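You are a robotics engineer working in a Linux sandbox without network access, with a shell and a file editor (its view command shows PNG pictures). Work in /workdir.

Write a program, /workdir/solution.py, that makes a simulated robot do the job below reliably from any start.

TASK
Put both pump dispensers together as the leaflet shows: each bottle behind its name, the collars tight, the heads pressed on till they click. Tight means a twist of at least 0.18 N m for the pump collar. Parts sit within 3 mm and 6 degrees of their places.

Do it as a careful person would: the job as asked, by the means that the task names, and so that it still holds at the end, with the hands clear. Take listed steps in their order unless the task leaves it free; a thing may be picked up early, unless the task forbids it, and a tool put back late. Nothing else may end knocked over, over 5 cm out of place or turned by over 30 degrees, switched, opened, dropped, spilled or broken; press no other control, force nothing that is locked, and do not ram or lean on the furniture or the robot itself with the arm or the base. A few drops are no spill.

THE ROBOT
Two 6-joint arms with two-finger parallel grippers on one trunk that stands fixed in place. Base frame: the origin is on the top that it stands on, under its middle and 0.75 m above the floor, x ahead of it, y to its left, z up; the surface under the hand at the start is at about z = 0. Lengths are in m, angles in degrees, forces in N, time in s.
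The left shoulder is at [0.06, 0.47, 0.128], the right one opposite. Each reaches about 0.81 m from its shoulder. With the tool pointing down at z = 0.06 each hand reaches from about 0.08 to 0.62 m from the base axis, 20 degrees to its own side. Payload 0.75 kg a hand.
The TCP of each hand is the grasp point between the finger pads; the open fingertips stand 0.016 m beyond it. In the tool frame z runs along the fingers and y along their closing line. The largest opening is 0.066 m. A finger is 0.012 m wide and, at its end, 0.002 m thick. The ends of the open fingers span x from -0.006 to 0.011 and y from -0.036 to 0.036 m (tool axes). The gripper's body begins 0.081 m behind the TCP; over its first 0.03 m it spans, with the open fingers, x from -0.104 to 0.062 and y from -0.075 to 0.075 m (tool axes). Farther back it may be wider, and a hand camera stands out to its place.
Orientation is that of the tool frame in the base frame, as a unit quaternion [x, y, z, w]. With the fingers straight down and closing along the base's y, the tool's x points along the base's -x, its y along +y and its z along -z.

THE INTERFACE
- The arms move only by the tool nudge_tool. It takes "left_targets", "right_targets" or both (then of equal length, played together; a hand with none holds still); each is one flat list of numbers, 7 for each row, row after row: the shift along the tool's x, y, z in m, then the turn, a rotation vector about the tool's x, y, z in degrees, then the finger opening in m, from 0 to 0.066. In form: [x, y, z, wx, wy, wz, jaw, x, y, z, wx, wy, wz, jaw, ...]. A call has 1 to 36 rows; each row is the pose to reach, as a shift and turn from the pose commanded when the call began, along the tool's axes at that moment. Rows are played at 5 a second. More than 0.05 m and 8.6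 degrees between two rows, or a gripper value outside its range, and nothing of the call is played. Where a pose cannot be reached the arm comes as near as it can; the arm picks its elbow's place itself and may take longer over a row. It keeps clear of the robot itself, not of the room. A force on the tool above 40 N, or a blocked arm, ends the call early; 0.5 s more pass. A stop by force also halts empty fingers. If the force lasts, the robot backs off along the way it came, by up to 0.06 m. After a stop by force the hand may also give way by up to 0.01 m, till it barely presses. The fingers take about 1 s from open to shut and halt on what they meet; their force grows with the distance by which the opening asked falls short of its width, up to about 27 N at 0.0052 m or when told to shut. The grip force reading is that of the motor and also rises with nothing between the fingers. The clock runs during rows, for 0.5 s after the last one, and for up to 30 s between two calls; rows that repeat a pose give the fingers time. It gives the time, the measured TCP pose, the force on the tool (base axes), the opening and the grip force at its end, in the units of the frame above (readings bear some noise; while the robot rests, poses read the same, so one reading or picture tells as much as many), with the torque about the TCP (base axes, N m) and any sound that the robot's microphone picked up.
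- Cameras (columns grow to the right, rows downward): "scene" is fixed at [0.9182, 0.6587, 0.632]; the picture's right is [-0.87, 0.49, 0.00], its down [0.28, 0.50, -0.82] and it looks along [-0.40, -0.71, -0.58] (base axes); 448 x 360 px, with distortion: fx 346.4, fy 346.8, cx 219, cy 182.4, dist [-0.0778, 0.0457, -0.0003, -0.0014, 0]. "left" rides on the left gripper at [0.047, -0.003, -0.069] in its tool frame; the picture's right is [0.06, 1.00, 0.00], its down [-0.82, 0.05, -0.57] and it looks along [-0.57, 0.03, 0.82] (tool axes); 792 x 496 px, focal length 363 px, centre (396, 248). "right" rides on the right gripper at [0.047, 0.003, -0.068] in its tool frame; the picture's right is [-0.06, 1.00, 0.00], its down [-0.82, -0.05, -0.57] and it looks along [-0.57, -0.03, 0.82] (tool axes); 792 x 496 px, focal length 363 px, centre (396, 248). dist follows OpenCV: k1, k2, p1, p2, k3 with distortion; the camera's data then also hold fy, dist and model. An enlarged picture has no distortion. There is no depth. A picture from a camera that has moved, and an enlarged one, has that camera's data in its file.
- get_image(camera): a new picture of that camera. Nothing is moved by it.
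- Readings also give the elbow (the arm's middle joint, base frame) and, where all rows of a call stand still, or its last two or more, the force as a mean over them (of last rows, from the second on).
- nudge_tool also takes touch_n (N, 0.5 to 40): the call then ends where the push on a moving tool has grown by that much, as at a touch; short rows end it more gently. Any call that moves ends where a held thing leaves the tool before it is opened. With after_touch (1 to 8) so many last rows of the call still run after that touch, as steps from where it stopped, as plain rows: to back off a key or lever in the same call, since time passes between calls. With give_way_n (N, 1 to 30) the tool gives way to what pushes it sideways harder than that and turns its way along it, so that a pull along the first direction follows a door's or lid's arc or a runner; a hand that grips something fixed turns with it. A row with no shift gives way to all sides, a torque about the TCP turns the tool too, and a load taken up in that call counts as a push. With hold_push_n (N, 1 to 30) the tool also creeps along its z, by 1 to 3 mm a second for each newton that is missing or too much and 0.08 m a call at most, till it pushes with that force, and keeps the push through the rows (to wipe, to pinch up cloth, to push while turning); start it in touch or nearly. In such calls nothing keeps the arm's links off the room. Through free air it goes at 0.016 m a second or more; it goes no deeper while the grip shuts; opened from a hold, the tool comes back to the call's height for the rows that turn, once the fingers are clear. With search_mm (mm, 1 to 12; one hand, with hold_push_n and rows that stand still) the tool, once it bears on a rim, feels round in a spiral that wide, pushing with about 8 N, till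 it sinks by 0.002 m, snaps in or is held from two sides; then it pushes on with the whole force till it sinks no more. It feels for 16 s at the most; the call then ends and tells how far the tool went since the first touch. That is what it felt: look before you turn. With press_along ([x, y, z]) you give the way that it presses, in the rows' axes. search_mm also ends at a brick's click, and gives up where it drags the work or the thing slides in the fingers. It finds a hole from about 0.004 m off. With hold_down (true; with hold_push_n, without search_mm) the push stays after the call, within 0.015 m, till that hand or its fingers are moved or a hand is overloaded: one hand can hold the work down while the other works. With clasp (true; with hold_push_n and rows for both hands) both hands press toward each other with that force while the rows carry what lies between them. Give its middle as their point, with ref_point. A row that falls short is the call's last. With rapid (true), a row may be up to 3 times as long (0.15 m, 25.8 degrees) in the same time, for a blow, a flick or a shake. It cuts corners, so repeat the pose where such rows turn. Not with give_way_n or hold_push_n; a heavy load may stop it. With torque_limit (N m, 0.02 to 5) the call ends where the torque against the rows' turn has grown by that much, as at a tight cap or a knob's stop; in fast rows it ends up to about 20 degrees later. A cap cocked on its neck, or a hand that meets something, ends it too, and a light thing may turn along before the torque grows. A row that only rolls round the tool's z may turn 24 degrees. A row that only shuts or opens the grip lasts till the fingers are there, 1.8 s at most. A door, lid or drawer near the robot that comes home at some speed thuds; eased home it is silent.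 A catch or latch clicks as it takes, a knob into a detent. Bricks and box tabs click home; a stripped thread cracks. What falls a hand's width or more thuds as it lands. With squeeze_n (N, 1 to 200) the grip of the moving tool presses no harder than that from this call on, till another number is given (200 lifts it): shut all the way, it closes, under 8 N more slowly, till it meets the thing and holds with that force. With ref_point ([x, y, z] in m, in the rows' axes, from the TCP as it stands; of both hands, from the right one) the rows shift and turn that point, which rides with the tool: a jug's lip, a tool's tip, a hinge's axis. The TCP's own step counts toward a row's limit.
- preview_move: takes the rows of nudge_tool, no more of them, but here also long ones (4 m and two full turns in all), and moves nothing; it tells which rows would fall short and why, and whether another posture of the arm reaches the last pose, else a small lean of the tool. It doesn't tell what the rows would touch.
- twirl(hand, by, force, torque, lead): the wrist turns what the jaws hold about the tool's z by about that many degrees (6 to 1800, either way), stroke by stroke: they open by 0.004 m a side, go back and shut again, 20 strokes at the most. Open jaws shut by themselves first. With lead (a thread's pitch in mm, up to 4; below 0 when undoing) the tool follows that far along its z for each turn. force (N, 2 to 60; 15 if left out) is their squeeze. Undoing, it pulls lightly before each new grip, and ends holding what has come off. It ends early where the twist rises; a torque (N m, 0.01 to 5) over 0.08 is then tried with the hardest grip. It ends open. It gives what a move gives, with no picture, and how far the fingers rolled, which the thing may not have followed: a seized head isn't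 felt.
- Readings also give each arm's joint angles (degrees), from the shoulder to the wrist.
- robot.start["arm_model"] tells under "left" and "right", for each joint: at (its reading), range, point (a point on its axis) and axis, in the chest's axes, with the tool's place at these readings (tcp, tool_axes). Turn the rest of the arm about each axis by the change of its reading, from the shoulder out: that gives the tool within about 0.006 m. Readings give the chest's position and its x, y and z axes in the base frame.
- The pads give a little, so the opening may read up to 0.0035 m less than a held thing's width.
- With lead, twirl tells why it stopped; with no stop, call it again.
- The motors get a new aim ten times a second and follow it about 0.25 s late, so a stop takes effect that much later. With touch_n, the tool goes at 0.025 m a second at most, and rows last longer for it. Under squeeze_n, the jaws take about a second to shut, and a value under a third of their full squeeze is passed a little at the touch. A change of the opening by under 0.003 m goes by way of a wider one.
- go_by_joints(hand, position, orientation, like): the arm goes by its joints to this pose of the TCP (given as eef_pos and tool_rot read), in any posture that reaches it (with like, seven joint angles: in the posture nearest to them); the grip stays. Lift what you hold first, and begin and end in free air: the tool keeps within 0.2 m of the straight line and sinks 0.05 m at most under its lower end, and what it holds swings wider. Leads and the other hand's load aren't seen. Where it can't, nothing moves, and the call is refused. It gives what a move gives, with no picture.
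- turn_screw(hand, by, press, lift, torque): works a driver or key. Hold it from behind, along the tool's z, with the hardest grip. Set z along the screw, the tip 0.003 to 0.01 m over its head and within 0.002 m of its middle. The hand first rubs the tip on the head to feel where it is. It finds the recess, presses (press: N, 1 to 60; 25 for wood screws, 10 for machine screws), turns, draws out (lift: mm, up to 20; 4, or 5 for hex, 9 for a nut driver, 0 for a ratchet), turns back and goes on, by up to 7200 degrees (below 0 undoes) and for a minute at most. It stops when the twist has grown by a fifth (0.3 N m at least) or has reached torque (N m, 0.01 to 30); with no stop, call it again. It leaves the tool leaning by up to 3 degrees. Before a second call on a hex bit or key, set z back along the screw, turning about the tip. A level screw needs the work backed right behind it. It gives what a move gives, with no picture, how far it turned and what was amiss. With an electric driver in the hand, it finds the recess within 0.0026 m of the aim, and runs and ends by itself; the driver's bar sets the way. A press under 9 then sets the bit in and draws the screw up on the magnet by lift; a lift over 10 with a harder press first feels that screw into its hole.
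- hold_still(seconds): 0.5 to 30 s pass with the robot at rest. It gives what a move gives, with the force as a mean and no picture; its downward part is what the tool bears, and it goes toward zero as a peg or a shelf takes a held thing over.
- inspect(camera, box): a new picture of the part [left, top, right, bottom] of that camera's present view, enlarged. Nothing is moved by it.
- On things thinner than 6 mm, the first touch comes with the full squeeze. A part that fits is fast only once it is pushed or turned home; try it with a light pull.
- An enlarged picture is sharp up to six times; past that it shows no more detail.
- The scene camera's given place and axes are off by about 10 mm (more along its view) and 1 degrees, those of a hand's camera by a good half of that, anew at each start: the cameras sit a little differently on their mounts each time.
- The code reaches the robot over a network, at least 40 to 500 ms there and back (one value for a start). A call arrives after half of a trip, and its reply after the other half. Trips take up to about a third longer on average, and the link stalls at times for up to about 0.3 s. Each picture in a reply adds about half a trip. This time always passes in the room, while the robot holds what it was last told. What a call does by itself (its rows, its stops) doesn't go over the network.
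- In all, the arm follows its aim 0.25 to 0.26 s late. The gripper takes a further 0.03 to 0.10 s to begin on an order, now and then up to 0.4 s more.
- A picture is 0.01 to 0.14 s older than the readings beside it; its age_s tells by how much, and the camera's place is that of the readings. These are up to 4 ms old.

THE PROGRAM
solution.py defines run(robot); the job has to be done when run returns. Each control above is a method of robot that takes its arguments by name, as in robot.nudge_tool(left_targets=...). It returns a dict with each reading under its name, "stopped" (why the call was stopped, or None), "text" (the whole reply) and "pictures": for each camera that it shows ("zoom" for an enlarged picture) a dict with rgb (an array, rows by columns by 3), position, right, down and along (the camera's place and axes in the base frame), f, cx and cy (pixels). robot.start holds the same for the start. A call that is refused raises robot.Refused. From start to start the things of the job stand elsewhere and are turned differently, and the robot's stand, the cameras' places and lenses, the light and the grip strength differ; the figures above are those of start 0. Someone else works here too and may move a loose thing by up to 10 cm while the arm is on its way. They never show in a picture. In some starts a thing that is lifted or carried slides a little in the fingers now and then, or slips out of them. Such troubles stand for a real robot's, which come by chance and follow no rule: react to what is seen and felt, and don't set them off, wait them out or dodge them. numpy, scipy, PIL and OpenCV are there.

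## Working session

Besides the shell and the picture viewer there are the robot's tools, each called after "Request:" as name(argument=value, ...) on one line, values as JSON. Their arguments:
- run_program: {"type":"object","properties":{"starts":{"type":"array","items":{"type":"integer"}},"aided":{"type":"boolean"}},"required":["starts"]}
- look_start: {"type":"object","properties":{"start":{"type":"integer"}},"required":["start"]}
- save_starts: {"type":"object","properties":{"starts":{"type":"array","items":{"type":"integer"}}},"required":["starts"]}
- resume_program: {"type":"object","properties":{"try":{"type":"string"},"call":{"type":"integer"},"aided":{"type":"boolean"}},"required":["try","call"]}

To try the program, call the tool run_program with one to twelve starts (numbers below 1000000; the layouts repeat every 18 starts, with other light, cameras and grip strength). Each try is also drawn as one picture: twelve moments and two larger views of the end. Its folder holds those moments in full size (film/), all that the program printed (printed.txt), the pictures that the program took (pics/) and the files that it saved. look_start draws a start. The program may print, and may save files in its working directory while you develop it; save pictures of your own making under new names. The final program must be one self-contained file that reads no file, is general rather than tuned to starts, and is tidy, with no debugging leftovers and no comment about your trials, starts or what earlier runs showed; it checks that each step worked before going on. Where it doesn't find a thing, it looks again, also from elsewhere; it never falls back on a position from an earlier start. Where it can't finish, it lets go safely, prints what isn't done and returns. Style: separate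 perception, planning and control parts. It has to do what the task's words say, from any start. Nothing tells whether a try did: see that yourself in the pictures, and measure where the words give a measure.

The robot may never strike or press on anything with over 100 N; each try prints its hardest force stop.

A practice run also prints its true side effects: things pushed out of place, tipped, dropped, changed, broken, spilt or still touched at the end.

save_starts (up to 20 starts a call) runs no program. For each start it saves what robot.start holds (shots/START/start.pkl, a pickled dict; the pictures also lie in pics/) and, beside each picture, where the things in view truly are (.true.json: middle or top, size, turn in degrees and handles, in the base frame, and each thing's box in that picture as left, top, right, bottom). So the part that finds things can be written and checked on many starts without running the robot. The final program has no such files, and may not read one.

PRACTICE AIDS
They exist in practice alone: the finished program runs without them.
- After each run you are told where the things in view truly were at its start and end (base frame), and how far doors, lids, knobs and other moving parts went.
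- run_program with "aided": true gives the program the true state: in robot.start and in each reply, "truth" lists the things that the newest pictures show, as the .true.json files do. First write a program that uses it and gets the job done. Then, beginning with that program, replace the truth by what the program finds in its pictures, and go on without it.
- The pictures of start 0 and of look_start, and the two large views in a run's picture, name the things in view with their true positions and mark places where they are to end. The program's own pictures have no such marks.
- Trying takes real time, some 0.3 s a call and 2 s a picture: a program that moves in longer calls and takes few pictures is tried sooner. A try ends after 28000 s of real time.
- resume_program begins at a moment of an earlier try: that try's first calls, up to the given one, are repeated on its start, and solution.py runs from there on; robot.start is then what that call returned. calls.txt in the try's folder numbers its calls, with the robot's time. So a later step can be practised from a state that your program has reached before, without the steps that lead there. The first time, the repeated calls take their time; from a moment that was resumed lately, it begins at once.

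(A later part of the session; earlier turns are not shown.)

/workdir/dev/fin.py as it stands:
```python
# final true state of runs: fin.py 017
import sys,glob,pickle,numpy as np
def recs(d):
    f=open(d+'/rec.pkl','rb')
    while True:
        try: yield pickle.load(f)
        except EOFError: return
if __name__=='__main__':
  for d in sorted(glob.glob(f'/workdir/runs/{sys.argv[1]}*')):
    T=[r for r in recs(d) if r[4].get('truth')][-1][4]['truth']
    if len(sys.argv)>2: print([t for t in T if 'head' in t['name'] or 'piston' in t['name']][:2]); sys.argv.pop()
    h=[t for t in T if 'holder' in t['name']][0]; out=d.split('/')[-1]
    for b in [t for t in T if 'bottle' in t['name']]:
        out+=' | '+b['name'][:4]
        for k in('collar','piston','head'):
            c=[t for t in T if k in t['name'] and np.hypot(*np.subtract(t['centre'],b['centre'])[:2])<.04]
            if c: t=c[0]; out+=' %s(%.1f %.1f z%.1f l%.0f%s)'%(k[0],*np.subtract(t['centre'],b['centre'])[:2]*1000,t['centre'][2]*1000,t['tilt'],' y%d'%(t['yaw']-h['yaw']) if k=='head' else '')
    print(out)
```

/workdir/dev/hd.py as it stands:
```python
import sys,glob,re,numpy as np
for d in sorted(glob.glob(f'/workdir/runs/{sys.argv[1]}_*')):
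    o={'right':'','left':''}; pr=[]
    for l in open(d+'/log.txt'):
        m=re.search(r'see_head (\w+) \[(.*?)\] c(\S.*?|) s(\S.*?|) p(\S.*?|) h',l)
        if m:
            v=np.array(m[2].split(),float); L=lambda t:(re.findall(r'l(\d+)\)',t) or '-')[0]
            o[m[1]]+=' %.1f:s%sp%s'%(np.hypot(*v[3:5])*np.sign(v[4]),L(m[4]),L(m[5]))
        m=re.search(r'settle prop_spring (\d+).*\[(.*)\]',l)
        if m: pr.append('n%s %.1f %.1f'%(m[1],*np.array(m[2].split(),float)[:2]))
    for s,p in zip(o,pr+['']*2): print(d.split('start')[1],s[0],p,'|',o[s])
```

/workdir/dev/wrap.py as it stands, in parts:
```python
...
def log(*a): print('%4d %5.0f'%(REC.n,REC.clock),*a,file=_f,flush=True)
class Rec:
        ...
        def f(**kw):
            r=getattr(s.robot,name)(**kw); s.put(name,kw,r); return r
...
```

Request:
run_program(starts=[66,67,68,69,70,71,72,73,74,75,76,77], aided=true)

```text
start 66: the program ran to its end; ended at 1729 s after 1046 calls; force stops 0; side effects: none; picture: runs/023_start66/film.png
truly, at the start (base frame, m): dispenser holder middle [0.455, -0.012, 0.019], turned 111.0 degrees; soap bottle middle [0.443, -0.314, 0.06], turned 85.0 degrees; neck seal middle [0.441, -0.213, 0.013], turned -95.0 degrees; pump barrel middle [0.528, -0.321, 0.062], turned -95.0 degrees; valve ball middle [0.511, -0.219, 0.027], turned -95.0 degrees; pump spring middle [0.586, -0.225, 0.021], turned -95.0 degrees; pump piston middle [0.598, -0.326, 0.03], turned -95.0 degrees; hand rub bottle middle [0.425, 0.305, 0.06], turned 97.0 degrees; neck seal middle [0.427, 0.204, 0.013], turned -83.0 degrees; pump barrel middle [0.509, 0.315, 0.062], turned -83.0 degrees; pump spring middle [0.571, 0.221, 0.021], turned -83.0 degrees; pump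 piston middle [0.579, 0.323, 0.03], turned -83.0 degrees; pump collar middle [0.668, -0.232, 0.022], turned -95.0 degrees; pump head middle [0.671, -0.333, 0.019], turned 85.0 degrees; pump collar middle [0.652, 0.231, 0.022], turned -83.0 degrees; pump head middle [0.652, 0.332, 0.019], turned 97.0 degrees
truly, at the end (base frame, m): dispenser holder middle [0.45, -0.012, 0.019], turned 100.0 degrees; soap bottle middle [0.458, -0.057, 0.064], turned 100.0 degrees; pump piston middle [0.459, -0.056, 0.139], turned -75.0 degrees; hand rub bottle middle [0.443, 0.033, 0.064], turned 100.0 degrees; pump piston middle [0.444, 0.034, 0.139], turned -31.0 degrees; pump collar middle [0.458, -0.057, 0.119], turned -62.0 degrees; pump head middle [0.477, -0.053, 0.161], turned 99.0 degrees; pump collar middle [0.443, 0.033, 0.119], turned -102.0 degrees; pump head middle [0.462, 0.036, 0.161], turned 98.0 degrees; hand rub pump board middle [0.535, 0.268, 0.042], turned 97.0 degrees; soap pump board middle [0.552, -0.272, 0.042], turned 85.0 degrees; napkin middle [0.383, -0.464, 0.02], its own corners [[0.359, -0.443, 0.001], [0.495, -0.436, 0.02], [0.465, -0.482, 0.064], [0.242, -0.484, 0.006]], 21% lying open; checked towel middle [0.346, 0.5, 0.023], its own corners [[0.341, 0.494, 0.001], [0.275, 0.428, 0.006], [0.381, 0.494, 0.03], [0.477, 0.477, 0.001]], 20% lying open; dispenser leaflet middle [0.215, -0.038, 0.133], turned 81.0 degrees
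Not done: setting the right head straight.

start 67: the program ran to its end; ended at 1592 s after 935 calls; force stops 0; side effects: none; picture: runs/023_start67/film.png
truly, at the start (base frame, m): dispenser holder middle [0.593, -0.055, 0.019], turned 106.0 degrees; soap bottle middle [0.452, -0.353, 0.06], turned 92.0 degrees; neck seal middle [0.439, -0.253, 0.013], turned -88.0 degrees; pump barrel middle [0.537, -0.351, 0.062], turned -88.0 degrees; valve ball middle [0.509, -0.251, 0.027], turned -88.0 degrees; pump spring middle [0.584, -0.249, 0.021], turned -88.0 degrees; pump piston middle [0.607, -0.349, 0.03], turned -88.0 degrees; hand rub bottle middle [0.411, 0.328, 0.06], turned 92.0 degrees; neck seal middle [0.404, 0.228, 0.013], turned -88.0 degrees; pump barrel middle [0.496, 0.331, 0.062], turned -88.0 degrees; valve ball middle [0.474, 0.23, 0.027], turned -88.0 degrees; pump spring middle [0.549, 0.233, 0.021], turned -88.0 degrees; pump piston middle [0.566, 0.333, 0.03], turned -88.0 degrees; pump collar middle [0.666, -0.247, 0.022], turned -88.0 degrees; pump head middle [0.68, -0.347, 0.019], turned 92.0 degrees; pump collar middle [0.631, 0.236, 0.022], turned -88.0 degrees
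truly, at the end (base frame, m): dispenser holder middle [0.565, -0.053, 0.019], turned 97.0 degrees; soap bottle middle [0.571, -0.099, 0.064], turned 97.0 degrees; pump piston middle [0.571, -0.098, 0.139], turned -11.0 degrees; hand rub bottle middle [0.558, -0.007, 0.064], turned 97.0 degrees; pump piston middle [0.56, -0.008, 0.139], turned -97.0 degrees; pump collar middle [0.571, -0.099, 0.119], turned -72.0 degrees; pump head middle [0.587, -0.096, 0.163], turned 95.0 degrees; pump collar middle [0.558, -0.007, 0.119], turned -126.0 degrees; pump head middle [0.578, -0.007, 0.161], turned 98.0 degrees; hand rub pump board middle [0.517, 0.282, 0.042], turned 92.0 degrees; soap pump board middle [0.555, -0.3, 0.042], turned 92.0 degrees; napkin middle [0.383, -0.464, 0.02], its own corners [[0.359, -0.443, 0.001], [0.495, -0.436, 0.02], [0.465, -0.482, 0.064], [0.242, -0.484, 0.006]], 21% lying open; checked towel middle [0.346, 0.5, 0.023], its own corners [[0.341, 0.494, 0.001], [0.275, 0.428, 0.006], [0.381, 0.494, 0.03], [0.477, 0.477, 0.001]], 20% lying open; dispenser leaflet middle [0.234, -0.108, 0.133], turned 86.0 degrees

start 68: the program ran to its end; ended at 1174 s after 717 calls; force stops 0; side effects: none; picture: runs/023_start68/film.png
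truly, at the start (base frame, m): dispenser holder middle [0.619, -0.062, 0.019], turned 80.0 degrees; soap bottle middle [0.443, -0.334, 0.06], turned 87.0 degrees; neck seal middle [0.438, -0.234, 0.013], turned -93.0 degrees; pump barrel middle [0.528, -0.338, 0.062], turned -93.0 degrees; valve ball middle [0.508, -0.237, 0.027], turned -93.0 degrees; pump spring middle [0.583, -0.241, 0.021], turned -93.0 degrees; pump piston middle [0.598, -0.341, 0.03], turned -93.0 degrees; hand rub bottle middle [0.444, 0.357, 0.06], turned 80.0 degrees; neck seal middle [0.417, 0.261, 0.013], turned -100.0 degrees; pump barrel middle [0.527, 0.343, 0.062], turned -100.0 degrees; pump spring middle [0.56, 0.236, 0.021], turned -100.0 degrees; pump piston middle [0.596, 0.331, 0.03], turned -100.0 degrees; pump collar middle [0.665, -0.245, 0.022], turned -93.0 degrees; pump head middle [0.672, -0.345, 0.019], turned 87.0 degrees; pump collar middle [0.641, 0.222, 0.022], turned -100.0 degrees; pump head middle [0.669, 0.319, 0.019], turned 80.0 degrees
truly, at the end (base frame, m): dispenser holder middle [0.594, -0.053, 0.019], turned 93.0 degrees; soap bottle middle [0.597, -0.1, 0.064], turned 94.0 degrees; pump piston middle [0.598, -0.099, 0.139], turned -68.0 degrees; hand rub bottle middle [0.592, -0.007, 0.064], turned 93.0 degrees; pump piston middle [0.593, -0.007, 0.139], turned -105.0 degrees; pump collar middle [0.597, -0.1, 0.119], turned -65.0 degrees; pump head middle [0.614, -0.098, 0.163], turned 92.0 degrees; pump collar middle [0.592, -0.007, 0.119], turned -125.0 degrees; pump head middle [0.608, -0.007, 0.163], turned 95.0 degrees; hand rub pump board middle [0.539, 0.29, 0.042], turned 80.0 degrees; soap pump board middle [0.55, -0.289, 0.042], turned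 87.0 degrees; napkin middle [0.383, -0.464, 0.02], its own corners [[0.359, -0.443, 0.001], [0.495, -0.436, 0.02], [0.465, -0.482, 0.064], [0.242, -0.484, 0.006]], 21% lying open; checked towel middle [0.346, 0.5, 0.023], its own corners [[0.341, 0.494, 0.001], [0.275, 0.428, 0.006], [0.381, 0.494, 0.03], [0.477, 0.477, 0.001]], 20% lying open; dispenser leaflet middle [0.208, -0.059, 0.133], turned 82.0 degrees

start 69: the program ran to its end; ended at 1129 s after 682 calls; force stops 0; side effects: none; picture: runs/023_start69/film.png
truly, at the start (base frame, m): dispenser holder middle [0.614, -0.045, 0.019], turned 96.0 degrees; soap bottle middle [0.452, -0.338, 0.06], turned 88.0 degrees; neck seal middle [0.446, -0.237, 0.013], turned -92.0 degrees; pump barrel middle [0.537, -0.341, 0.062], turned -92.0 degrees; valve ball middle [0.516, -0.24, 0.027], turned -92.0 degrees; pump spring middle [0.591, -0.243, 0.021], turned -92.0 degrees; pump piston middle [0.607, -0.343, 0.03], turned -92.0 degrees; hand rub bottle middle [0.425, 0.28, 0.06], turned 108.0 degrees; neck seal middle [0.447, 0.182, 0.013], turned -72.0 degrees; pump barrel middle [0.506, 0.307, 0.062], turned -72.0 degrees; pump piston middle [0.572, 0.329, 0.03], turned -72.0 degrees; pump collar middle [0.673, -0.246, 0.022], turned -92.0 degrees; pump head middle [0.681, -0.346, 0.019], turned 88.0 degrees; pump collar middle [0.663, 0.253, 0.022], turned -72.0 degrees; pump head middle [0.642, 0.352, 0.019], turned 108.0 degrees; dispenser leaflet middle [0.193, -0.034, 0.133], turned 99.0 degrees
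truly, at the end (base frame, m): dispenser holder middle [0.579, -0.038, 0.019], turned 95.0 degrees; soap bottle middle [0.583, -0.084, 0.064], turned 95.0 degrees; pump piston middle [0.584, -0.084, 0.139], turned -78.0 degrees; hand rub bottle middle [0.574, 0.008, 0.064], turned 95.0 degrees; neck seal middle [0.574, 0.008, 0.115], turned -84.0 degrees; pump barrel middle [0.574, 0.008, 0.076], turned -100.0 degrees; pump piston middle [0.574, 0.007, 0.139], turned -99.0 degrees; pump collar middle [0.583, -0.084, 0.119], turned -76.0 degrees; pump head middle [0.681, -0.346, 0.019], turned 88.0 degrees; pump collar middle [0.673, 0.187, 0.021], turned 106.0 degrees; pump head middle [0.639, 0.346, 0.019], turned 108.0 degrees; hand rub pump board middle [0.536, 0.26, 0.042], turned 108.0 degrees; soap pump board middle [0.559, -0.292, 0.042], turned 88.0 degrees; napkin middle [0.383, -0.464, 0.02], its own corners [[0.359, -0.443, 0.001], [0.495, -0.436, 0.02], [0.465, -0.482, 0.064], [0.242, -0.484, 0.006]], 21% lying open; checked towel middle [0.346, 0.5, 0.023], its own corners [[0.341, 0.494, 0.001], [0.275, 0.428, 0.006], [0.381, 0.494, 0.03], [0.477, 0.477, 0.001]], 20% lying open; dispenser leaflet middle [0.193, -0.034, 0.133], turned 99.0 degrees
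Gave up: the fingers missed the collar.
Not done: fitting the right head, setting the right head straight, fitting the left collar, fitting the left head, tightening the left collar, setting the left head straight.

start 70: the program ran to its end; ended at 1188 s after 721 calls; force stops 0; side effects: none; picture: runs/023_start70/film.png
truly, at the start (base frame, m): dispenser holder middle [0.547, 0.015, 0.019], turned 90.0 degrees; soap bottle middle [0.453, -0.344, 0.06], turned 92.0 degrees; neck seal middle [0.438, -0.244, 0.013], turned -88.0 degrees; pump barrel middle [0.538, -0.34, 0.062], turned -88.0 degrees; valve ball middle [0.508, -0.241, 0.027], turned -88.0 degrees; pump spring middle [0.583, -0.238, 0.021], turned -88.0 degrees; pump piston middle [0.607, -0.337, 0.03], turned -88.0 degrees; hand rub bottle middle [0.43, 0.301, 0.06], turned 93.0 degrees; neck seal middle [0.426, 0.201, 0.013], turned -87.0 degrees; pump barrel middle [0.515, 0.306, 0.062], turned -87.0 degrees; valve ball middle [0.496, 0.204, 0.027], turned -87.0 degrees; pump spring middle [0.57, 0.209, 0.021], turned -87.0 degrees; pump piston middle [0.585, 0.309, 0.03], turned -87.0 degrees; pump collar middle [0.665, -0.235, 0.022], turned -88.0 degrees; pump head middle [0.681, -0.334, 0.019], turned 92.0 degrees; pump collar middle [0.652, 0.213, 0.022], turned -87.0 degrees
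truly, at the end (base frame, m): dispenser holder middle [0.522, 0.01, 0.019], turned 90.0 degrees; soap bottle middle [0.522, -0.036, 0.064], turned 88.0 degrees; pump piston middle [0.524, -0.036, 0.139], turned -7.0 degrees; hand rub bottle middle [0.522, 0.055, 0.064], turned 89.0 degrees; pump piston middle [0.522, 0.054, 0.139], turned -98.0 degrees; pump collar middle [0.522, -0.036, 0.119], turned -71.0 degrees; pump head middle [0.542, -0.037, 0.161], turned 89.0 degrees; pump collar middle [0.522, 0.055, 0.119], turned -131.0 degrees; pump head middle [0.537, 0.053, 0.162], turned 89.0 degrees; hand rub pump board middle [0.538, 0.257, 0.042], turned 93.0 degrees; soap pump board middle [0.555, -0.289, 0.042], turned 92.0 degrees; napkin middle [0.383, -0.464, 0.02], its own corners [[0.359, -0.443, 0.001], [0.495, -0.436, 0.02], [0.465, -0.482, 0.064], [0.242, -0.484, 0.006]], 21% lying open; checked towel middle [0.346, 0.5, 0.023], its own corners [[0.341, 0.494, 0.001], [0.275, 0.428, 0.006], [0.381, 0.494, 0.03], [0.477, 0.477, 0.001]], 20% lying open; dispenser leaflet middle [0.226, -0.106, 0.133], turned 85.0 degrees

start 71: the program ran to its end; ended at 1188 s after 754 calls; force stops 0; side effects: none; picture: runs/023_start71/film.png
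truly, at the start (base frame, m): dispenser holder middle [0.535, -0.008, 0.019], turned 92.0 degrees; soap bottle middle [0.462, -0.327, 0.06], turned 92.0 degrees; neck seal middle [0.448, -0.227, 0.013], turned -88.0 degrees; pump barrel middle [0.547, -0.324, 0.062], turned -88.0 degrees; valve ball middle [0.518, -0.225, 0.027], turned -88.0 degrees; pump spring middle [0.593, -0.222, 0.021], turned -88.0 degrees; pump piston middle [0.617, -0.321, 0.03], turned -88.0 degrees; hand rub bottle middle [0.416, 0.314, 0.06], turned 91.0 degrees; neck seal middle [0.408, 0.214, 0.013], turned -89.0 degrees; pump barrel middle [0.501, 0.316, 0.062], turned -89.0 degrees; pump piston middle [0.571, 0.318, 0.03], turned -89.0 degrees; pump collar middle [0.675, -0.219, 0.022], turned -88.0 degrees; pump head middle [0.69, -0.319, 0.019], turned 92.0 degrees; pump collar middle [0.635, 0.219, 0.022], turned -89.0 degrees; pump head middle [0.644, 0.319, 0.019], turned 91.0 degrees; dispenser leaflet middle [0.205, -0.059, 0.133], turned 84.0 degrees
truly, at the end (base frame, m): dispenser holder middle [0.507, -0.009, 0.019], turned 92.0 degrees; soap bottle middle [0.509, -0.055, 0.064], turned 91.0 degrees; pump piston middle [0.51, -0.055, 0.139], turned -71.0 degrees; hand rub bottle middle [0.506, 0.037, 0.064], turned 92.0 degrees; pump piston middle [0.506, 0.037, 0.139], turned -109.0 degrees; pump collar middle [0.509, -0.055, 0.119], turned -80.0 degrees; pump head middle [0.529, -0.054, 0.161], turned 92.0 degrees; pump collar middle [0.506, 0.037, 0.119], turned -129.0 degrees; pump head middle [0.521, 0.037, 0.165], turned 92.0 degrees; hand rub pump board middle [0.522, 0.267, 0.042], turned 91.0 degrees; soap pump board middle [0.565, -0.273, 0.042], turned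 92.0 degrees; napkin middle [0.383, -0.464, 0.02], its own corners [[0.359, -0.443, 0.001], [0.495, -0.436, 0.02], [0.465, -0.482, 0.064], [0.242, -0.484, 0.006]], 21% lying open; checked towel middle [0.346, 0.5, 0.023], its own corners [[0.341, 0.494, 0.001], [0.275, 0.428, 0.006], [0.381, 0.494, 0.03], [0.477, 0.477, 0.001]], 20% lying open; dispenser leaflet middle [0.205, -0.059, 0.133], turned 84.0 degrees

start 72: the program ran to its end; ended at 1223 s after 725 calls; force stops 0; side effects: none; picture: runs/023_start72/film.png
truly, at the start (base frame, m): dispenser holder middle [0.451, 0.005, 0.019], turned 75.0 degrees; soap bottle middle [0.45, -0.352, 0.06], turned 92.0 degrees; neck seal middle [0.437, -0.252, 0.013], turned -88.0 degrees; pump barrel middle [0.535, -0.349, 0.062], turned -88.0 degrees; valve ball middle [0.507, -0.25, 0.027], turned -88.0 degrees; pump spring middle [0.582, -0.247, 0.021], turned -88.0 degrees; pump piston middle [0.605, -0.347, 0.03], turned -88.0 degrees; hand rub bottle middle [0.415, 0.294, 0.06], turned 96.0 degrees; neck seal middle [0.416, 0.194, 0.013], turned -84.0 degrees; pump barrel middle [0.499, 0.304, 0.062], turned -84.0 degrees; valve ball middle [0.485, 0.202, 0.027], turned -84.0 degrees; pump piston middle [0.569, 0.312, 0.03], turned -84.0 degrees; pump collar middle [0.664, -0.245, 0.022], turned -88.0 degrees; pump head middle [0.679, -0.344, 0.019], turned 92.0 degrees; pump collar middle [0.641, 0.219, 0.022], turned -84.0 degrees; pump head middle [0.642, 0.32, 0.019], turned 96.0 degrees
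truly, at the end (base frame, m): dispenser holder middle [0.451, -0.01, 0.019], turned 89.0 degrees; soap bottle middle [0.45, -0.056, 0.064], turned 88.0 degrees; pump piston middle [0.452, -0.056, 0.139], turned -9.0 degrees; hand rub bottle middle [0.452, 0.036, 0.064], turned 89.0 degrees; pump piston middle [0.452, 0.036, 0.139], turned -31.0 degrees; pump collar middle [0.45, -0.056, 0.119], turned -74.0 degrees; pump head middle [0.47, -0.055, 0.161], turned 89.0 degrees; pump collar middle [0.452, 0.036, 0.119], turned -121.0 degrees; pump head middle [0.468, 0.036, 0.162], turned 89.0 degrees; hand rub pump board middle [0.524, 0.256, 0.042], turned 96.0 degrees; soap pump board middle [0.554, -0.298, 0.042], turned 92.0 degrees; napkin middle [0.383, -0.464, 0.02], its own corners [[0.359, -0.443, 0.001], [0.495, -0.436, 0.02], [0.465, -0.482, 0.064], [0.242, -0.484, 0.006]], 21% lying open; checked towel middle [0.346, 0.5, 0.023], its own corners [[0.341, 0.494, 0.001], [0.275, 0.428, 0.006], [0.381, 0.494, 0.03], [0.477, 0.477, 0.001]], 20% lying open; dispenser leaflet middle [0.214, 0.009, 0.133], turned 97.0 degrees

start 73: the program ran to its end; ended at 1309 s after 714 calls; force stops 0; side effects: none; picture: runs/023_start73/film.png
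truly, at the start (base frame, m): dispenser holder middle [0.43, 0.028, 0.019], turned 115.0 degrees; soap bottle middle [0.435, -0.316, 0.06], turned 86.0 degrees; neck seal middle [0.432, -0.216, 0.013], turned -94.0 degrees; pump barrel middle [0.52, -0.322, 0.062], turned -94.0 degrees; valve ball middle [0.502, -0.221, 0.027], turned -94.0 degrees; pump spring middle [0.577, -0.226, 0.021], turned -94.0 degrees; pump piston middle [0.59, -0.327, 0.03], turned -94.0 degrees; hand rub bottle middle [0.447, 0.366, 0.06], turned 92.0 degrees; neck seal middle [0.44, 0.266, 0.013], turned -88.0 degrees; pump barrel middle [0.532, 0.369, 0.062], turned -88.0 degrees; pump spring middle [0.585, 0.27, 0.021], turned -88.0 degrees; pump piston middle [0.602, 0.371, 0.03], turned -88.0 degrees; pump collar middle [0.659, -0.232, 0.022], turned -94.0 degrees; pump head middle [0.663, -0.332, 0.019], turned 86.0 degrees; pump collar middle [0.667, 0.273, 0.022], turned -88.0 degrees; pump head middle [0.676, 0.373, 0.019], turned 92.0 degrees
truly, at the end (base frame, m): dispenser holder middle [0.444, -0.014, 0.019], turned 100.0 degrees; soap bottle middle [0.453, -0.06, 0.064], turned 101.0 degrees; pump piston middle [0.452, -0.059, 0.139], turned -74.0 degrees; hand rub bottle middle [0.436, 0.031, 0.064], turned 100.0 degrees; pump piston middle [0.436, 0.032, 0.139], turned -164.0 degrees; pump collar middle [0.453, -0.06, 0.119], turned -70.0 degrees; pump head middle [0.467, -0.055, 0.163], turned 100.0 degrees; pump collar middle [0.436, 0.031, 0.119], turned -123.0 degrees; pump head middle [0.451, 0.036, 0.162], turned 101.0 degrees; soap pump board middle [0.543, -0.274, 0.042], turned 86.0 degrees; hand rub pump board middle [0.554, 0.319, 0.042], turned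 92.0 degrees; napkin middle [0.383, -0.464, 0.02], its own corners [[0.359, -0.443, 0.001], [0.495, -0.436, 0.02], [0.465, -0.482, 0.064], [0.242, -0.484, 0.006]], 21% lying open; checked towel middle [0.346, 0.5, 0.023], its own corners [[0.341, 0.494, 0.001], [0.275, 0.428, 0.006], [0.381, 0.494, 0.03], [0.477, 0.477, 0.001]], 20% lying open; dispenser leaflet middle [0.189, -0.069, 0.133], turned 83.0 degrees

start 74: the program ran to its end; ended at 1556 s after 945 calls; force stops 0; side effects: none; picture: runs/023_start74/film.png
truly, at the start (base frame, m): dispenser holder middle [0.558, -0.02, 0.019], turned 123.0 degrees; soap bottle middle [0.452, -0.347, 0.06], turned 100.0 degrees; neck seal middle [0.425, -0.25, 0.013], turned -80.0 degrees; pump barrel middle [0.536, -0.332, 0.062], turned -80.0 degrees; valve ball middle [0.494, -0.238, 0.027], turned -80.0 degrees; pump spring middle [0.568, -0.225, 0.021], turned -80.0 degrees; pump piston middle [0.605, -0.32, 0.03], turned -80.0 degrees; hand rub bottle middle [0.442, 0.315, 0.06], turned 93.0 degrees; neck seal middle [0.438, 0.215, 0.013], turned -87.0 degrees; pump barrel middle [0.527, 0.32, 0.062], turned -87.0 degrees; pump spring middle [0.583, 0.223, 0.021], turned -87.0 degrees; pump piston middle [0.597, 0.324, 0.03], turned -87.0 degrees; pump collar middle [0.649, -0.211, 0.022], turned -80.0 degrees; pump head middle [0.678, -0.307, 0.019], turned 100.0 degrees; pump collar middle [0.665, 0.228, 0.022], turned -87.0 degrees; pump head middle [0.671, 0.328, 0.019], turned 93.0 degrees
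truly, at the end (base frame, m): dispenser holder middle [0.532, -0.02, 0.019], turned 111.0 degrees; soap bottle middle [0.547, -0.063, 0.064], turned 111.0 degrees; pump piston middle [0.549, -0.062, 0.139], turned -71.0 degrees; hand rub bottle middle [0.516, 0.022, 0.064], turned 111.0 degrees; pump piston middle [0.516, 0.023, 0.139], turned -101.0 degrees; pump collar middle [0.547, -0.063, 0.119], turned -63.0 degrees; pump head middle [0.566, -0.054, 0.161], turned 112.0 degrees; pump collar middle [0.516, 0.022, 0.119], turned -122.0 degrees; pump head middle [0.529, 0.029, 0.162], turned 112.0 degrees; soap pump board middle [0.547, -0.28, 0.042], turned 100.0 degrees; hand rub pump board middle [0.55, 0.271, 0.042], turned 93.0 degrees; napkin middle [0.383, -0.464, 0.02], its own corners [[0.359, -0.443, 0.001], [0.495, -0.436, 0.02], [0.465, -0.482, 0.064], [0.242, -0.484, 0.006]], 21% lying open; checked towel middle [0.346, 0.5, 0.023], its own corners [[0.341, 0.494, 0.001], [0.275, 0.428, 0.006], [0.381, 0.494, 0.03], [0.477, 0.477, 0.001]], 20% lying open; dispenser leaflet middle [0.199, -0.015, 0.133], turned 93.0 degrees

start 75: the program ran to its end; ended at 1233 s after 764 calls; force stops 0; side effects: none; picture: runs/023_start75/film.png
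truly, at the start (base frame, m): dispenser holder middle [0.619, -0.003, 0.019], turned 108.0 degrees; soap bottle middle [0.447, -0.327, 0.06], turned 88.0 degrees; neck seal middle [0.441, -0.227, 0.013], turned -92.0 degrees; pump barrel middle [0.532, -0.33, 0.062], turned -92.0 degrees; valve ball middle [0.511, -0.229, 0.027], turned -92.0 degrees; pump spring middle [0.586, -0.232, 0.021], turned -92.0 degrees; pump piston middle [0.602, -0.333, 0.03], turned -92.0 degrees; hand rub bottle middle [0.447, 0.368, 0.06], turned 89.0 degrees; neck seal middle [0.436, 0.268, 0.013], turned -91.0 degrees; pump barrel middle [0.532, 0.367, 0.062], turned -91.0 degrees; valve ball middle [0.506, 0.267, 0.027], turned -91.0 degrees; pump spring middle [0.581, 0.266, 0.021], turned -91.0 degrees; pump piston middle [0.602, 0.366, 0.03], turned -91.0 degrees; pump collar middle [0.668, -0.235, 0.022], turned -92.0 degrees; pump head middle [0.676, -0.336, 0.019], turned 88.0 degrees; pump collar middle [0.663, 0.265, 0.022], turned -91.0 degrees
truly, at the end (base frame, m): dispenser holder middle [0.595, -0.002, 0.019], turned 95.0 degrees; soap bottle middle [0.598, -0.048, 0.064], turned 94.0 degrees; pump piston middle [0.6, -0.048, 0.139], turned -74.0 degrees; hand rub bottle middle [0.59, 0.044, 0.064], turned 96.0 degrees; pump piston middle [0.591, 0.043, 0.139], turned -172.0 degrees; pump collar middle [0.598, -0.048, 0.119], turned -75.0 degrees; pump head middle [0.618, -0.045, 0.161], turned 99.0 degrees; pump collar middle [0.59, 0.044, 0.119], turned -136.0 degrees; pump head middle [0.607, 0.043, 0.162], turned 96.0 degrees; hand rub pump board middle [0.551, 0.316, 0.042], turned 89.0 degrees; soap pump board middle [0.553, -0.281, 0.042], turned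 88.0 degrees; napkin middle [0.383, -0.464, 0.02], its own corners [[0.359, -0.443, 0.001], [0.495, -0.436, 0.02], [0.465, -0.482, 0.064], [0.242, -0.484, 0.006]], 21% lying open; checked towel middle [0.346, 0.5, 0.023], its own corners [[0.341, 0.494, 0.001], [0.275, 0.428, 0.006], [0.381, 0.494, 0.03], [0.477, 0.477, 0.001]], 20% lying open; dispenser leaflet middle [0.205, 0.051, 0.133], turned 98.0 degrees

start 76: the program ran to its end; ended at 1345 s after 754 calls; force stops 0; side effects: none; picture: runs/023_start76/film.png
truly, at the start (base frame, m): dispenser holder middle [0.532, 0.038, 0.019], turned 88.0 degrees; soap bottle middle [0.439, -0.333, 0.06], turned 92.0 degrees; neck seal middle [0.426, -0.234, 0.013], turned -88.0 degrees; pump barrel middle [0.524, -0.331, 0.062], turned -88.0 degrees; valve ball middle [0.496, -0.232, 0.027], turned -88.0 degrees; pump spring middle [0.571, -0.229, 0.021], turned -88.0 degrees; pump piston middle [0.594, -0.328, 0.03], turned -88.0 degrees; hand rub bottle middle [0.422, 0.336, 0.06], turned 89.0 degrees; neck seal middle [0.409, 0.236, 0.013], turned -91.0 degrees; pump barrel middle [0.507, 0.333, 0.062], turned -91.0 degrees; valve ball middle [0.479, 0.234, 0.027], turned -91.0 degrees; pump spring middle [0.554, 0.232, 0.021], turned -91.0 degrees; pump piston middle [0.577, 0.332, 0.03], turned -91.0 degrees; pump collar middle [0.653, -0.227, 0.022], turned -88.0 degrees; pump head middle [0.668, -0.326, 0.019], turned 92.0 degrees; pump collar middle [0.636, 0.23, 0.022], turned -91.0 degrees
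truly, at the end (base frame, m): dispenser holder middle [0.492, 0.026, 0.019], turned 90.0 degrees; soap bottle middle [0.492, -0.02, 0.064], turned 90.0 degrees; pump piston middle [0.492, -0.021, 0.139], turned -74.0 degrees; hand rub bottle middle [0.491, 0.072, 0.064], turned 91.0 degrees; pump piston middle [0.492, 0.072, 0.139], turned -171.0 degrees; pump collar middle [0.492, -0.02, 0.119], turned -71.0 degrees; pump head middle [0.507, -0.02, 0.163], turned 90.0 degrees; pump collar middle [0.491, 0.072, 0.119], turned -140.0 degrees; pump head middle [0.509, 0.072, 0.162], turned 89.0 degrees; hand rub pump board middle [0.526, 0.283, 0.042], turned 89.0 degrees; soap pump board middle [0.543, -0.28, 0.042], turned 92.0 degrees; napkin middle [0.383, -0.464, 0.02], its own corners [[0.359, -0.443, 0.001], [0.495, -0.436, 0.02], [0.465, -0.482, 0.064], [0.242, -0.484, 0.006]], 21% lying open; checked towel middle [0.346, 0.5, 0.023], its own corners [[0.341, 0.494, 0.001], [0.275, 0.428, 0.006], [0.381, 0.494, 0.03], [0.477, 0.477, 0.001]], 20% lying open; dispenser leaflet middle [0.218, -0.043, 0.133], turned 98.0 degrees

start 77: the program ran to its end; ended at 1710 s after 999 calls; force stops 0; side effects: none; picture: runs/023_start77/film.png
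truly, at the start (base frame, m): dispenser holder middle [0.445, -0.021, 0.019], turned 128.0 degrees; soap bottle middle [0.446, -0.34, 0.06], turned 91.0 degrees; neck seal middle [0.433, -0.24, 0.013], turned -89.0 degrees; pump barrel middle [0.531, -0.338, 0.062], turned -89.0 degrees; valve ball middle [0.503, -0.238, 0.027], turned -89.0 degrees; pump spring middle [0.578, -0.237, 0.021], turned -89.0 degrees; pump piston middle [0.6, -0.336, 0.03], turned -89.0 degrees; hand rub bottle middle [0.432, 0.285, 0.06], turned 105.0 degrees; neck seal middle [0.449, 0.186, 0.013], turned -75.0 degrees; pump barrel middle [0.514, 0.308, 0.062], turned -75.0 degrees; valve ball middle [0.516, 0.205, 0.027], turned -75.0 degrees; pump spring middle [0.589, 0.224, 0.021], turned -75.0 degrees; pump piston middle [0.582, 0.326, 0.03], turned -75.0 degrees; pump collar middle [0.66, -0.235, 0.022], turned -89.0 degrees; pump head middle [0.674, -0.334, 0.019], turned 91.0 degrees; pump collar middle [0.668, 0.246, 0.022], turned -75.0 degrees
truly, at the end (base frame, m): dispenser holder middle [0.457, -0.009, 0.019], turned 114.0 degrees; soap bottle middle [0.475, -0.05, 0.064], turned 114.0 degrees; pump piston middle [0.477, -0.05, 0.139], turned -52.0 degrees; hand rub bottle middle [0.439, 0.032, 0.064], turned 114.0 degrees; pump piston middle [0.44, 0.033, 0.139], turned -85.0 degrees; pump collar middle [0.475, -0.05, 0.119], turned -57.0 degrees; pump head middle [0.493, -0.042, 0.161], turned 115.0 degrees; pump collar middle [0.439, 0.032, 0.119], turned -98.0 degrees; pump head middle [0.456, 0.041, 0.161], turned 115.0 degrees; soap pump board middle [0.549, -0.287, 0.042], turned 91.0 degrees; hand rub pump board middle [0.547, 0.265, 0.042], turned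 105.0 degrees; napkin middle [0.383, -0.464, 0.02], its own corners [[0.359, -0.443, 0.001], [0.495, -0.436, 0.02], [0.465, -0.482, 0.064], [0.242, -0.484, 0.006]], 21% lying open; checked towel middle [0.346, 0.5, 0.023], its own corners [[0.341, 0.494, 0.001], [0.275, 0.428, 0.006], [0.381, 0.494, 0.03], [0.477, 0.477, 0.001]], 20% lying open; dispenser leaflet middle [0.198, 0.014, 0.133], turned 101.0 degrees
Not done: setting the right head straight.
```

```bash
cd /workdir/dev; python3 hd.py 023; cat > tp.py <<'EOF'
import sys,glob,re,numpy as np
rows=[]
for d in sorted(glob.glob(f'/workdir/runs/{sys.argv[1]}_*')):
    L={}
    for l in open(d+'/log.txt'):
        m=re.search(r'LEVER (\w+) (\d)',l)
        if m: L[m[1]]=m[2]
        m=re.search(r'TIPPED (\w+) \[(.*?)\] (.*) HELD (.*)',l)
        if m:
            v=np.array(m[2].split(),float); f=lambda t:' '.join(a+b for a,b in re.findall(r'(\w)\(.*?l(\d+)\)',t))
            rows.append((L.get(m[1]),m[1],d[-2:],'off %.1f lean %.1f'%(np.hypot(*v[:2])*np.sign(v[0]),np.hypot(*v[3:5])*np.sign(v[4])),f(m[3]),'| held',f(m[4])))
for r in sorted(rows): print(*r)
EOF
python3 tp.py 023; grep -H TROUBLE ../runs/023*/log.txt | grep -v torque | cut -c17-140
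```

```text
66 r n3 0.1 -0.1 |  4.3:s-p6 3.4:s-p5 5.0:s-p6 5.3:s-p6 6.6:s-p6 5.3:s-p6 5.3:s-p6 6.5:s-p7 5.4:s-p5 5.7:s-p6 5.6:s-p7 5.7:s-p6
66 l n3 -0.3 -0.3 |  2.7:s-p3 3.6:s-p5 -1.4:s-p2 -1.3:s-p1 -1.1:s-p1 -1.0:s-p1 -0.7:s-p1 -0.4:s-p1 0.0:s-p1 0.4:s-p1 0.3:s-p1 0.4:s-p1
67 r n2 0.2 -0.1 |  -1.2:s-p3 -1.1:s-p3 -1.7:s-p3 -1.3:s-p3 -1.4:s-p3 -1.4:s-p3 -1.5:s-p3 -1.5:s-p3
67 l n4 0.3 -0.7 |  5.0:s-p7 5.9:s-p8 6.2:s-p8 5.9:s-p8 4.0:s-p6 6.2:s-p8 5.8:s-p8 -1.5:s-p4
68 r n4 0.8 0.8 |  -0.8:s-p2
68 l n2 -0.0 0.3 |  -1.4:s-p3
69 r n4 0.9 0.8 | 
69 l n3 -0.0 -0.2 | 
70 r n1 0.2 -0.4 |  0.7:s-p2
70 l n2 -0.4 -0.2 |  -2.6:s-p3
71 r n2 -0.4 0.0 |  2.8:s-p4
71 l n4 0.0 0.2 |  -1.8:s-p3
72 r n4 -0.4 0.5 |  -2.8:s4p4 -2.3:s4p4
72 l n4 -1.3 0.6 |  -2.2:s2p2 -2.2:s2p2
73 r n4 0.3 1.0 |  -2.7:s-p4
73 l n2 -0.1 -0.2 |  -1.4:s-p3
74 r n4 0.3 -0.3 |  6.1:s3p8 7.1:s3p8 5.9:s3p8 6.8:s4p8 8.1:s3p9 6.3:s3p8 5.2:s3p8 7.0:s1p9 5.9:s0p6 0.7:s1p1
74 l n4 0.8 0.1 |  -2.8:s3p4 -3.1:s3p4 -1.5:s4p3 -2.0:s3p3 -1.9:s3p3 -2.0:s3p3 -2.1:s1p3 -2.2:s0p3 -2.2:s1p3 -2.3:s1p3
75 r n1 -0.2 -0.2 |  1.9:s-p3
75 l n4 1.0 0.5 |  -2.3:s-p4
76 r n4 0.1 0.2 |  -1.9:s-p3 -2.0:s-p3 -1.9:s-p3 -1.8:s-p3
76 l n1 0.1 0.5 |  0.5:s-p1 0.6:s-p1 0.5:s-p1 0.6:s-p1
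77 r n4 -0.3 -0.9 |  5.0:s-p7 5.9:s-p7 5.7:s-p7 4.3:s-p7 6.6:s-p7 6.2:s-p7 5.0:s-p7 5.4:s-p7 5.7:s-p7 4.8:s-p7 5.0:s-p7 4.8:s-p7
77 l n3 0.1 0.2 |  2.1:s-p2 -1.5:s-p1 -1.0:s-p1 -0.5:s-p1 0.3:s-p2 0.4:s-p2 0.5:s-p2 0.8:s-p2 0.9:s-p2 0.9:s-p2 0.9:s-p3 1.1:s-p3
0 left 66 off 2.8 lean 6.0 c0 p6 h6 | held c1 p9 h9
0 left 67 off 2.7 lean 5.7 c0 p7 h6 | held c0 p10 h9
0 left 72 off -0.4 lean 4.1 c0 s4 p0 h5 | held c1 s4 p5 h9
0 left 74 off -2.2 lean 3.1 c0 p4 h3 | held c1 p5 h9
0 left 76 off 0.8 lean 4.3 c0 p1 h5 | held c2 p6 h9
0 left 77 off 2.8 lean 5.6 c0 p5 h6 | held c1 p8 h9
0 right 70 off 3.3 lean 7.0 c0 p7 h7 | held c0 p9 h9
0 right 71 off 2.8 lean 7.4 c0 p6 h8 | held c0 p7 h9
0 right 73 off -2.0 lean 2.2 c0 p3 h2 | held c0 p7 h9
0 right 75 off 3.0 lean 6.3 c0 p7 h6 | held c0 p9 h8
1 left 70 off -1.4 lean 3.5 c0 p3 h4 | held c1 p5 h9
1 left 73 off -1.5 lean 2.8 c0 p3 h3 | held c1 p5 h9
1 left 75 off -1.3 lean 3.4 c0 p3 h4 | held c1 p5 h9
1 right 66 off 2.7 lean 6.0 c0 p6 h6 | held c1 p9 h9
1 right 72 off 3.2 lean 7.4 c0 s4 p7 h7 | held c0 s4 p8 h9
1 right 74 off 3.6 lean 7.8 c0 p8 h8 | held c1 p9 h9
1 right 76 off -1.8 lean 1.2 c0 p2 h1 | held c1 p6 h9
1 right 77 off 3.8 lean 6.9 c0 p7 h7 | held c0 p9 h9
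t67/log.txt: 918  1550 TROUBLE the right arm does not reach that far
t68/log.txt: 706  1152 TROUBLE the right arm does not reach that far
t68/log.txt: 712  1162 TROUBLE the left arm does not reach that far
t69/log.txt: 162   266 TROUBLE the seal does not go in
t69/log.txt: 335   528 TROUBLE the spring does not go in
t69/log.txt: 595   982 TROUBLE the collar is not to be seen
t69/log.txt: 618  1020 TROUBLE the fingers missed the collar
t69/log.txt: 637  1050 TROUBLE the fingers missed the collar
t69/log.txt: 647  1066 TROUBLE the fingers missed the collar
t69/log.txt: 658  1082 TROUBLE the fingers missed the collar
t69/log.txt: 667  1096 TROUBLE the fingers missed the collar
t71/log.txt: 752  1182 TROUBLE the left arm does not reach that far
t73/log.txt:  43    80 TROUBLE the holder has moved
```

```bash
cd /workdir/dev; python3 pl.py 023 | tail -22; grep -H "   lever" ../runs/023*/log.txt | cut -c18-19,38-230 | head -24
```

```text
023_start66 r 273 [14.1 13.4]
023_start70 r 172 [30.2 29.6]
023_start70 r 253 [15.  10.5]
023_start72 l 278 [14.  13.4]
('barrel', 'hand') 12 [0.98 0.07] [0.44 0.46]
('barrel', 'soap') 12 [ 0.45 -0.17] [0.39 0.45]
('collar', 'hand') 11 [ 0.19 -0.03] [0.2 0.2]
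('collar', 'soap') 12 [ 0.09 -0.06] [0.26 0.19]
('ph', 0, np.False_) 4 [-0.78  0.35 14.54  0.17] [0.45 0.47 0.32 0.29]
('ph', 0, np.True_) 7 [ 0.14  0.22 16.09  0.15] [0.3  0.23 0.35 0.27]
('ph', 10, np.True_) 1 [ 1.35 -1.15 19.35 -2.4 ] [0. 0. 0. 0.]
('ph', 2, np.False_) 11 [-0.76 -0.04 14.14  0.05] [0.76 0.41 0.82 0.72]
('ph', 2, np.True_) 11 [ 0.43  0.11 16.19  0.42] [0.34 0.37 0.61 0.8 ]
('ph', 4, np.False_) 5 [-0.12  0.2  14.28  0.99] [0.28 0.68 0.3  1.  ]
('ph', 4, np.True_) 8 [ 1.13  0.09 17.98  0.41] [0.76 0.66 1.85 1.85]
('ph', 6, np.True_) 10 [ 1.68 -0.07 19.61 -0.1 ] [0.58 0.56 1.08 1.53]
('ph', 8, np.True_) 7 [ 2.59 -0.22 21.3  -0.41] [0.78 0.5  1.58 1.58]
('seal', 'hand') 12 [ 0.3  -0.07] [0.31 0.41]
('seal', 'soap') 12 [ 0.21 -0.08] [0.37 0.39]
663    lever 12 F [2.3 1.5 0.8] bo(436 -53 z12..118 y-4 l3) ba(434 -52 z22..131 y-154 l3) co(433 -52 z108..138 y-160 l3) pi(431 -52 z118..163 y-173 l4) ho(441 -7 z0..38 y-4 l0)
665    lever 56 F [1.9 2.  1.1] bo(438 -53 z12..116 y-4 l0) ba(438 -52 z22..129 y-153 l0) co(438 -53 z108..136 y-160 l0) pi(439 -52 z116..161 y-174 l3) ho(441 -7 z0..38 y-4 l0)
673    lever 12 F [10.   7.7  3.1] bo(454 -50 z12..119 y8 l4) ba(453 -50 z22..132 y-142 l4) co(450 -50 z108..140 y-105 l4) pi(448 -50 z117..163 y-99 l10) ho(451 -4 z0..38 y8 l0)
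675    lever 56 F [-0.6  0.5 -1. ] bo(457 -49 z12..116 y8 l0) ba(458 -50 z22..129 y-142 l0) co(457 -49 z108..136 y-105 l0) pi(458 -50 z116..161 y-102 l2) ho(451 -4 z0..38 y8 l0)
687    lever 12 F [-1.   1.  -0.7] bo(436 45 z12..118 y-3 l2) ba(436 46 z22..130 y-224 l2) co(434 45 z108..138 y-150 l2) pi(432 45 z116..163 y-200 l11) ho(435 -1 z0..38 y-2 l0)
688    lever 56 F [-3.4  3.9 -2. ] bo(437 45 z12..116 y-3 l0) ba(438 46 z22..129 y-224 l0) co(437 45 z108..136 y-150 l0) pi(436 45 z116..162 y-199 l8) ho(435 -1 z0..38 y-2 l0)
699    lever 12 F [-3.1 -2.2 -2.4] bo(450 -47 z12..119 y8 l4) ba(448 -46 z22..132 y-157 l4) co(446 -48 z109..141 y60 l4) pi(444 -47 z117..163 y-164 l6) ho(446 -2 z0..38 y8 l0)
691    lever 56 F [-2.7 -3.8 -2.2] bo(453 -47 z12..116 y8 l0) ba(453 -46 z22..129 y-157 l0) co(453 -47 z110..138 y60 l0) pi(454 -47 z116..161 y-166 l3) ho(446 -2 z0..38 y8 l0)
708    lever 12 F [ 6.1 -6.   2.7] bo(445 35 z12..116 y-2 l0) ba(446 35 z22..129 y-203 l0) co(445 35 z108..136 y-232 l0) pi(445 34 z116..161 y-190 l3) ho(445 -11 z0..38 y-1 l0)
700    lever 56 F [ 0.1 -0.1 -1.2] bo(445 35 z12..116 y-2 l0) ba(446 35 z22..129 y-203 l0) co(445 35 z108..136 y-232 l0) pi(446 35 z116..161 y-188 l3) ho(445 -11 z0..38 y-1 l0)
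715    lever 12 F [ 0.4 -1.3  0.1] bo(442 41 z12..118 y2 l2) ba(443 40 z22..131 y-203 l2) co(440 41 z109..139 y-102 l2) pi(438 41 z116..163 y-197 l11) ho(447 -6 z0..38 y3 l0)
716    lever 56 F [ 0.4 -0.9 -1.3] bo(445 41 z12..116 y3 l0) ba(446 41 z22..129 y-202 l0) co(445 41 z109..137 y-102 l0) pi(446 41 z116..161 y-196 l2) ho(447 -6 z0..38 y3 l0)
723    lever 12 F [ 2.2  1.8 -0.3] bo(448 -56 z12..118 y-1 l3) ba(447 -57 z22..131 y-145 l3) co(445 -56 z109..140 y18 l3) pi(444 -56 z116..163 y-100 l8) ho(451 -10 z0..38 y-1 l0)
724    lever 56 F [-6.5 -6.3 -4.9] bo(450 -56 z12..116 y-1 l0) ba(451 -57 z22..129 y-145 l0) co(450 -56 z109..137 y18 l0) pi(450 -56 z116..161 y-100 l5) ho(451 -10 z0..38 y-1 l0)
737    lever 12 F [-5.1  5.3 -1.9] bo(432 38 z12..118 y1 l2) ba(433 38 z22..130 y-220 l2) co(430 38 z108..138 y-149 l2) pi(428 38 z116..163 y-257 l11) ho(435 -8 z0..38 y2 l0)
739    lever 56 F [ 2.2 -1.5  0.7] bo(434 39 z12..116 y1 l0) ba(435 39 z22..129 y-220 l0) co(434 39 z108..136 y-148 l0) pi(433 39 z116..162 y-256 l8) ho(435 -8 z0..38 y2 l0)
744    lever 12 F [7.3 5.3 1.6] bo(458 -58 z12..118 y13 l3) ba(457 -58 z22..131 y-139 l3) co(455 -59 z109..139 y-69 l3) pi(453 -59 z117..162 y-166 l4) ho(450 -13 z0..38 y13 l0)
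745    lever 56 F [7.4 6.9 3.2] bo(461 -57 z12..116 y13 l0) ba(460 -57 z22..129 y-139 l0) co(461 -57 z109..137 y-69 l0) pi(460 -57 z117..161 y-169 l1) ho(450 -13 z0..38 y13 l0)
758    lever 12 F [ 2.9 -3.7  0.7] bo(435 40 z12..118 y6 l2) ba(436 40 z22..131 y-213 l2) co(433 40 z108..138 y-152 l2) pi(431 39 z116..163 y-267 l11) ho(441 -5 z0..38 y6 l0)
750    lever 56 F [-5.2  4.6 -2.3] bo(437 40 z12..116 y6 l0) ba(438 40 z22..129 y-212 l0) co(437 40 z109..137 y-152 l0) pi(436 39 z116..162 y-266 l8) ho(441 -5 z0..38 y6 l0)
764    lever 12 F [7.3 6.6 2.3] bo(440 -57 z12..117 y-1 l2) ba(440 -58 z22..130 y-157 l2) co(439 -57 z110..139 y73 l2) pi(438 -58 z117..162 y-166 l4) ho(442 -11 z0..38 y-1 l0)
766    lever 56 F [8.  7.5 3.8] bo(442 -57 z12..116 y-1 l0) ba(443 -58 z22..129 y-156 l0) co(442 -57 z110..138 y74 l0) pi(442 -57 z116..161 y-162 l3) ho(442 -11 z0..38 y-1 l0)
771    lever 12 F [1.3 0.7 1. ] bo(446 -52 z12..119 y4 l3) ba(445 -52 z22..131 y-149 l4) co(442 -52 z109..141 y66 l4) pi(441 -52 z118..162 y-160 l2) ho(446 -6 z0..38 y4 l0)
772    lever 56 F [5.2 5.2 1.8] bo(449 -51 z12..116 y4 l0) ba(449 -51 z22..129 y-149 l0) co(449 -51 z110..138 y66 l0) pi(450 -51 z116..161 y-162 l3) ho(446 -6 z0..38 y4 l0)
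```

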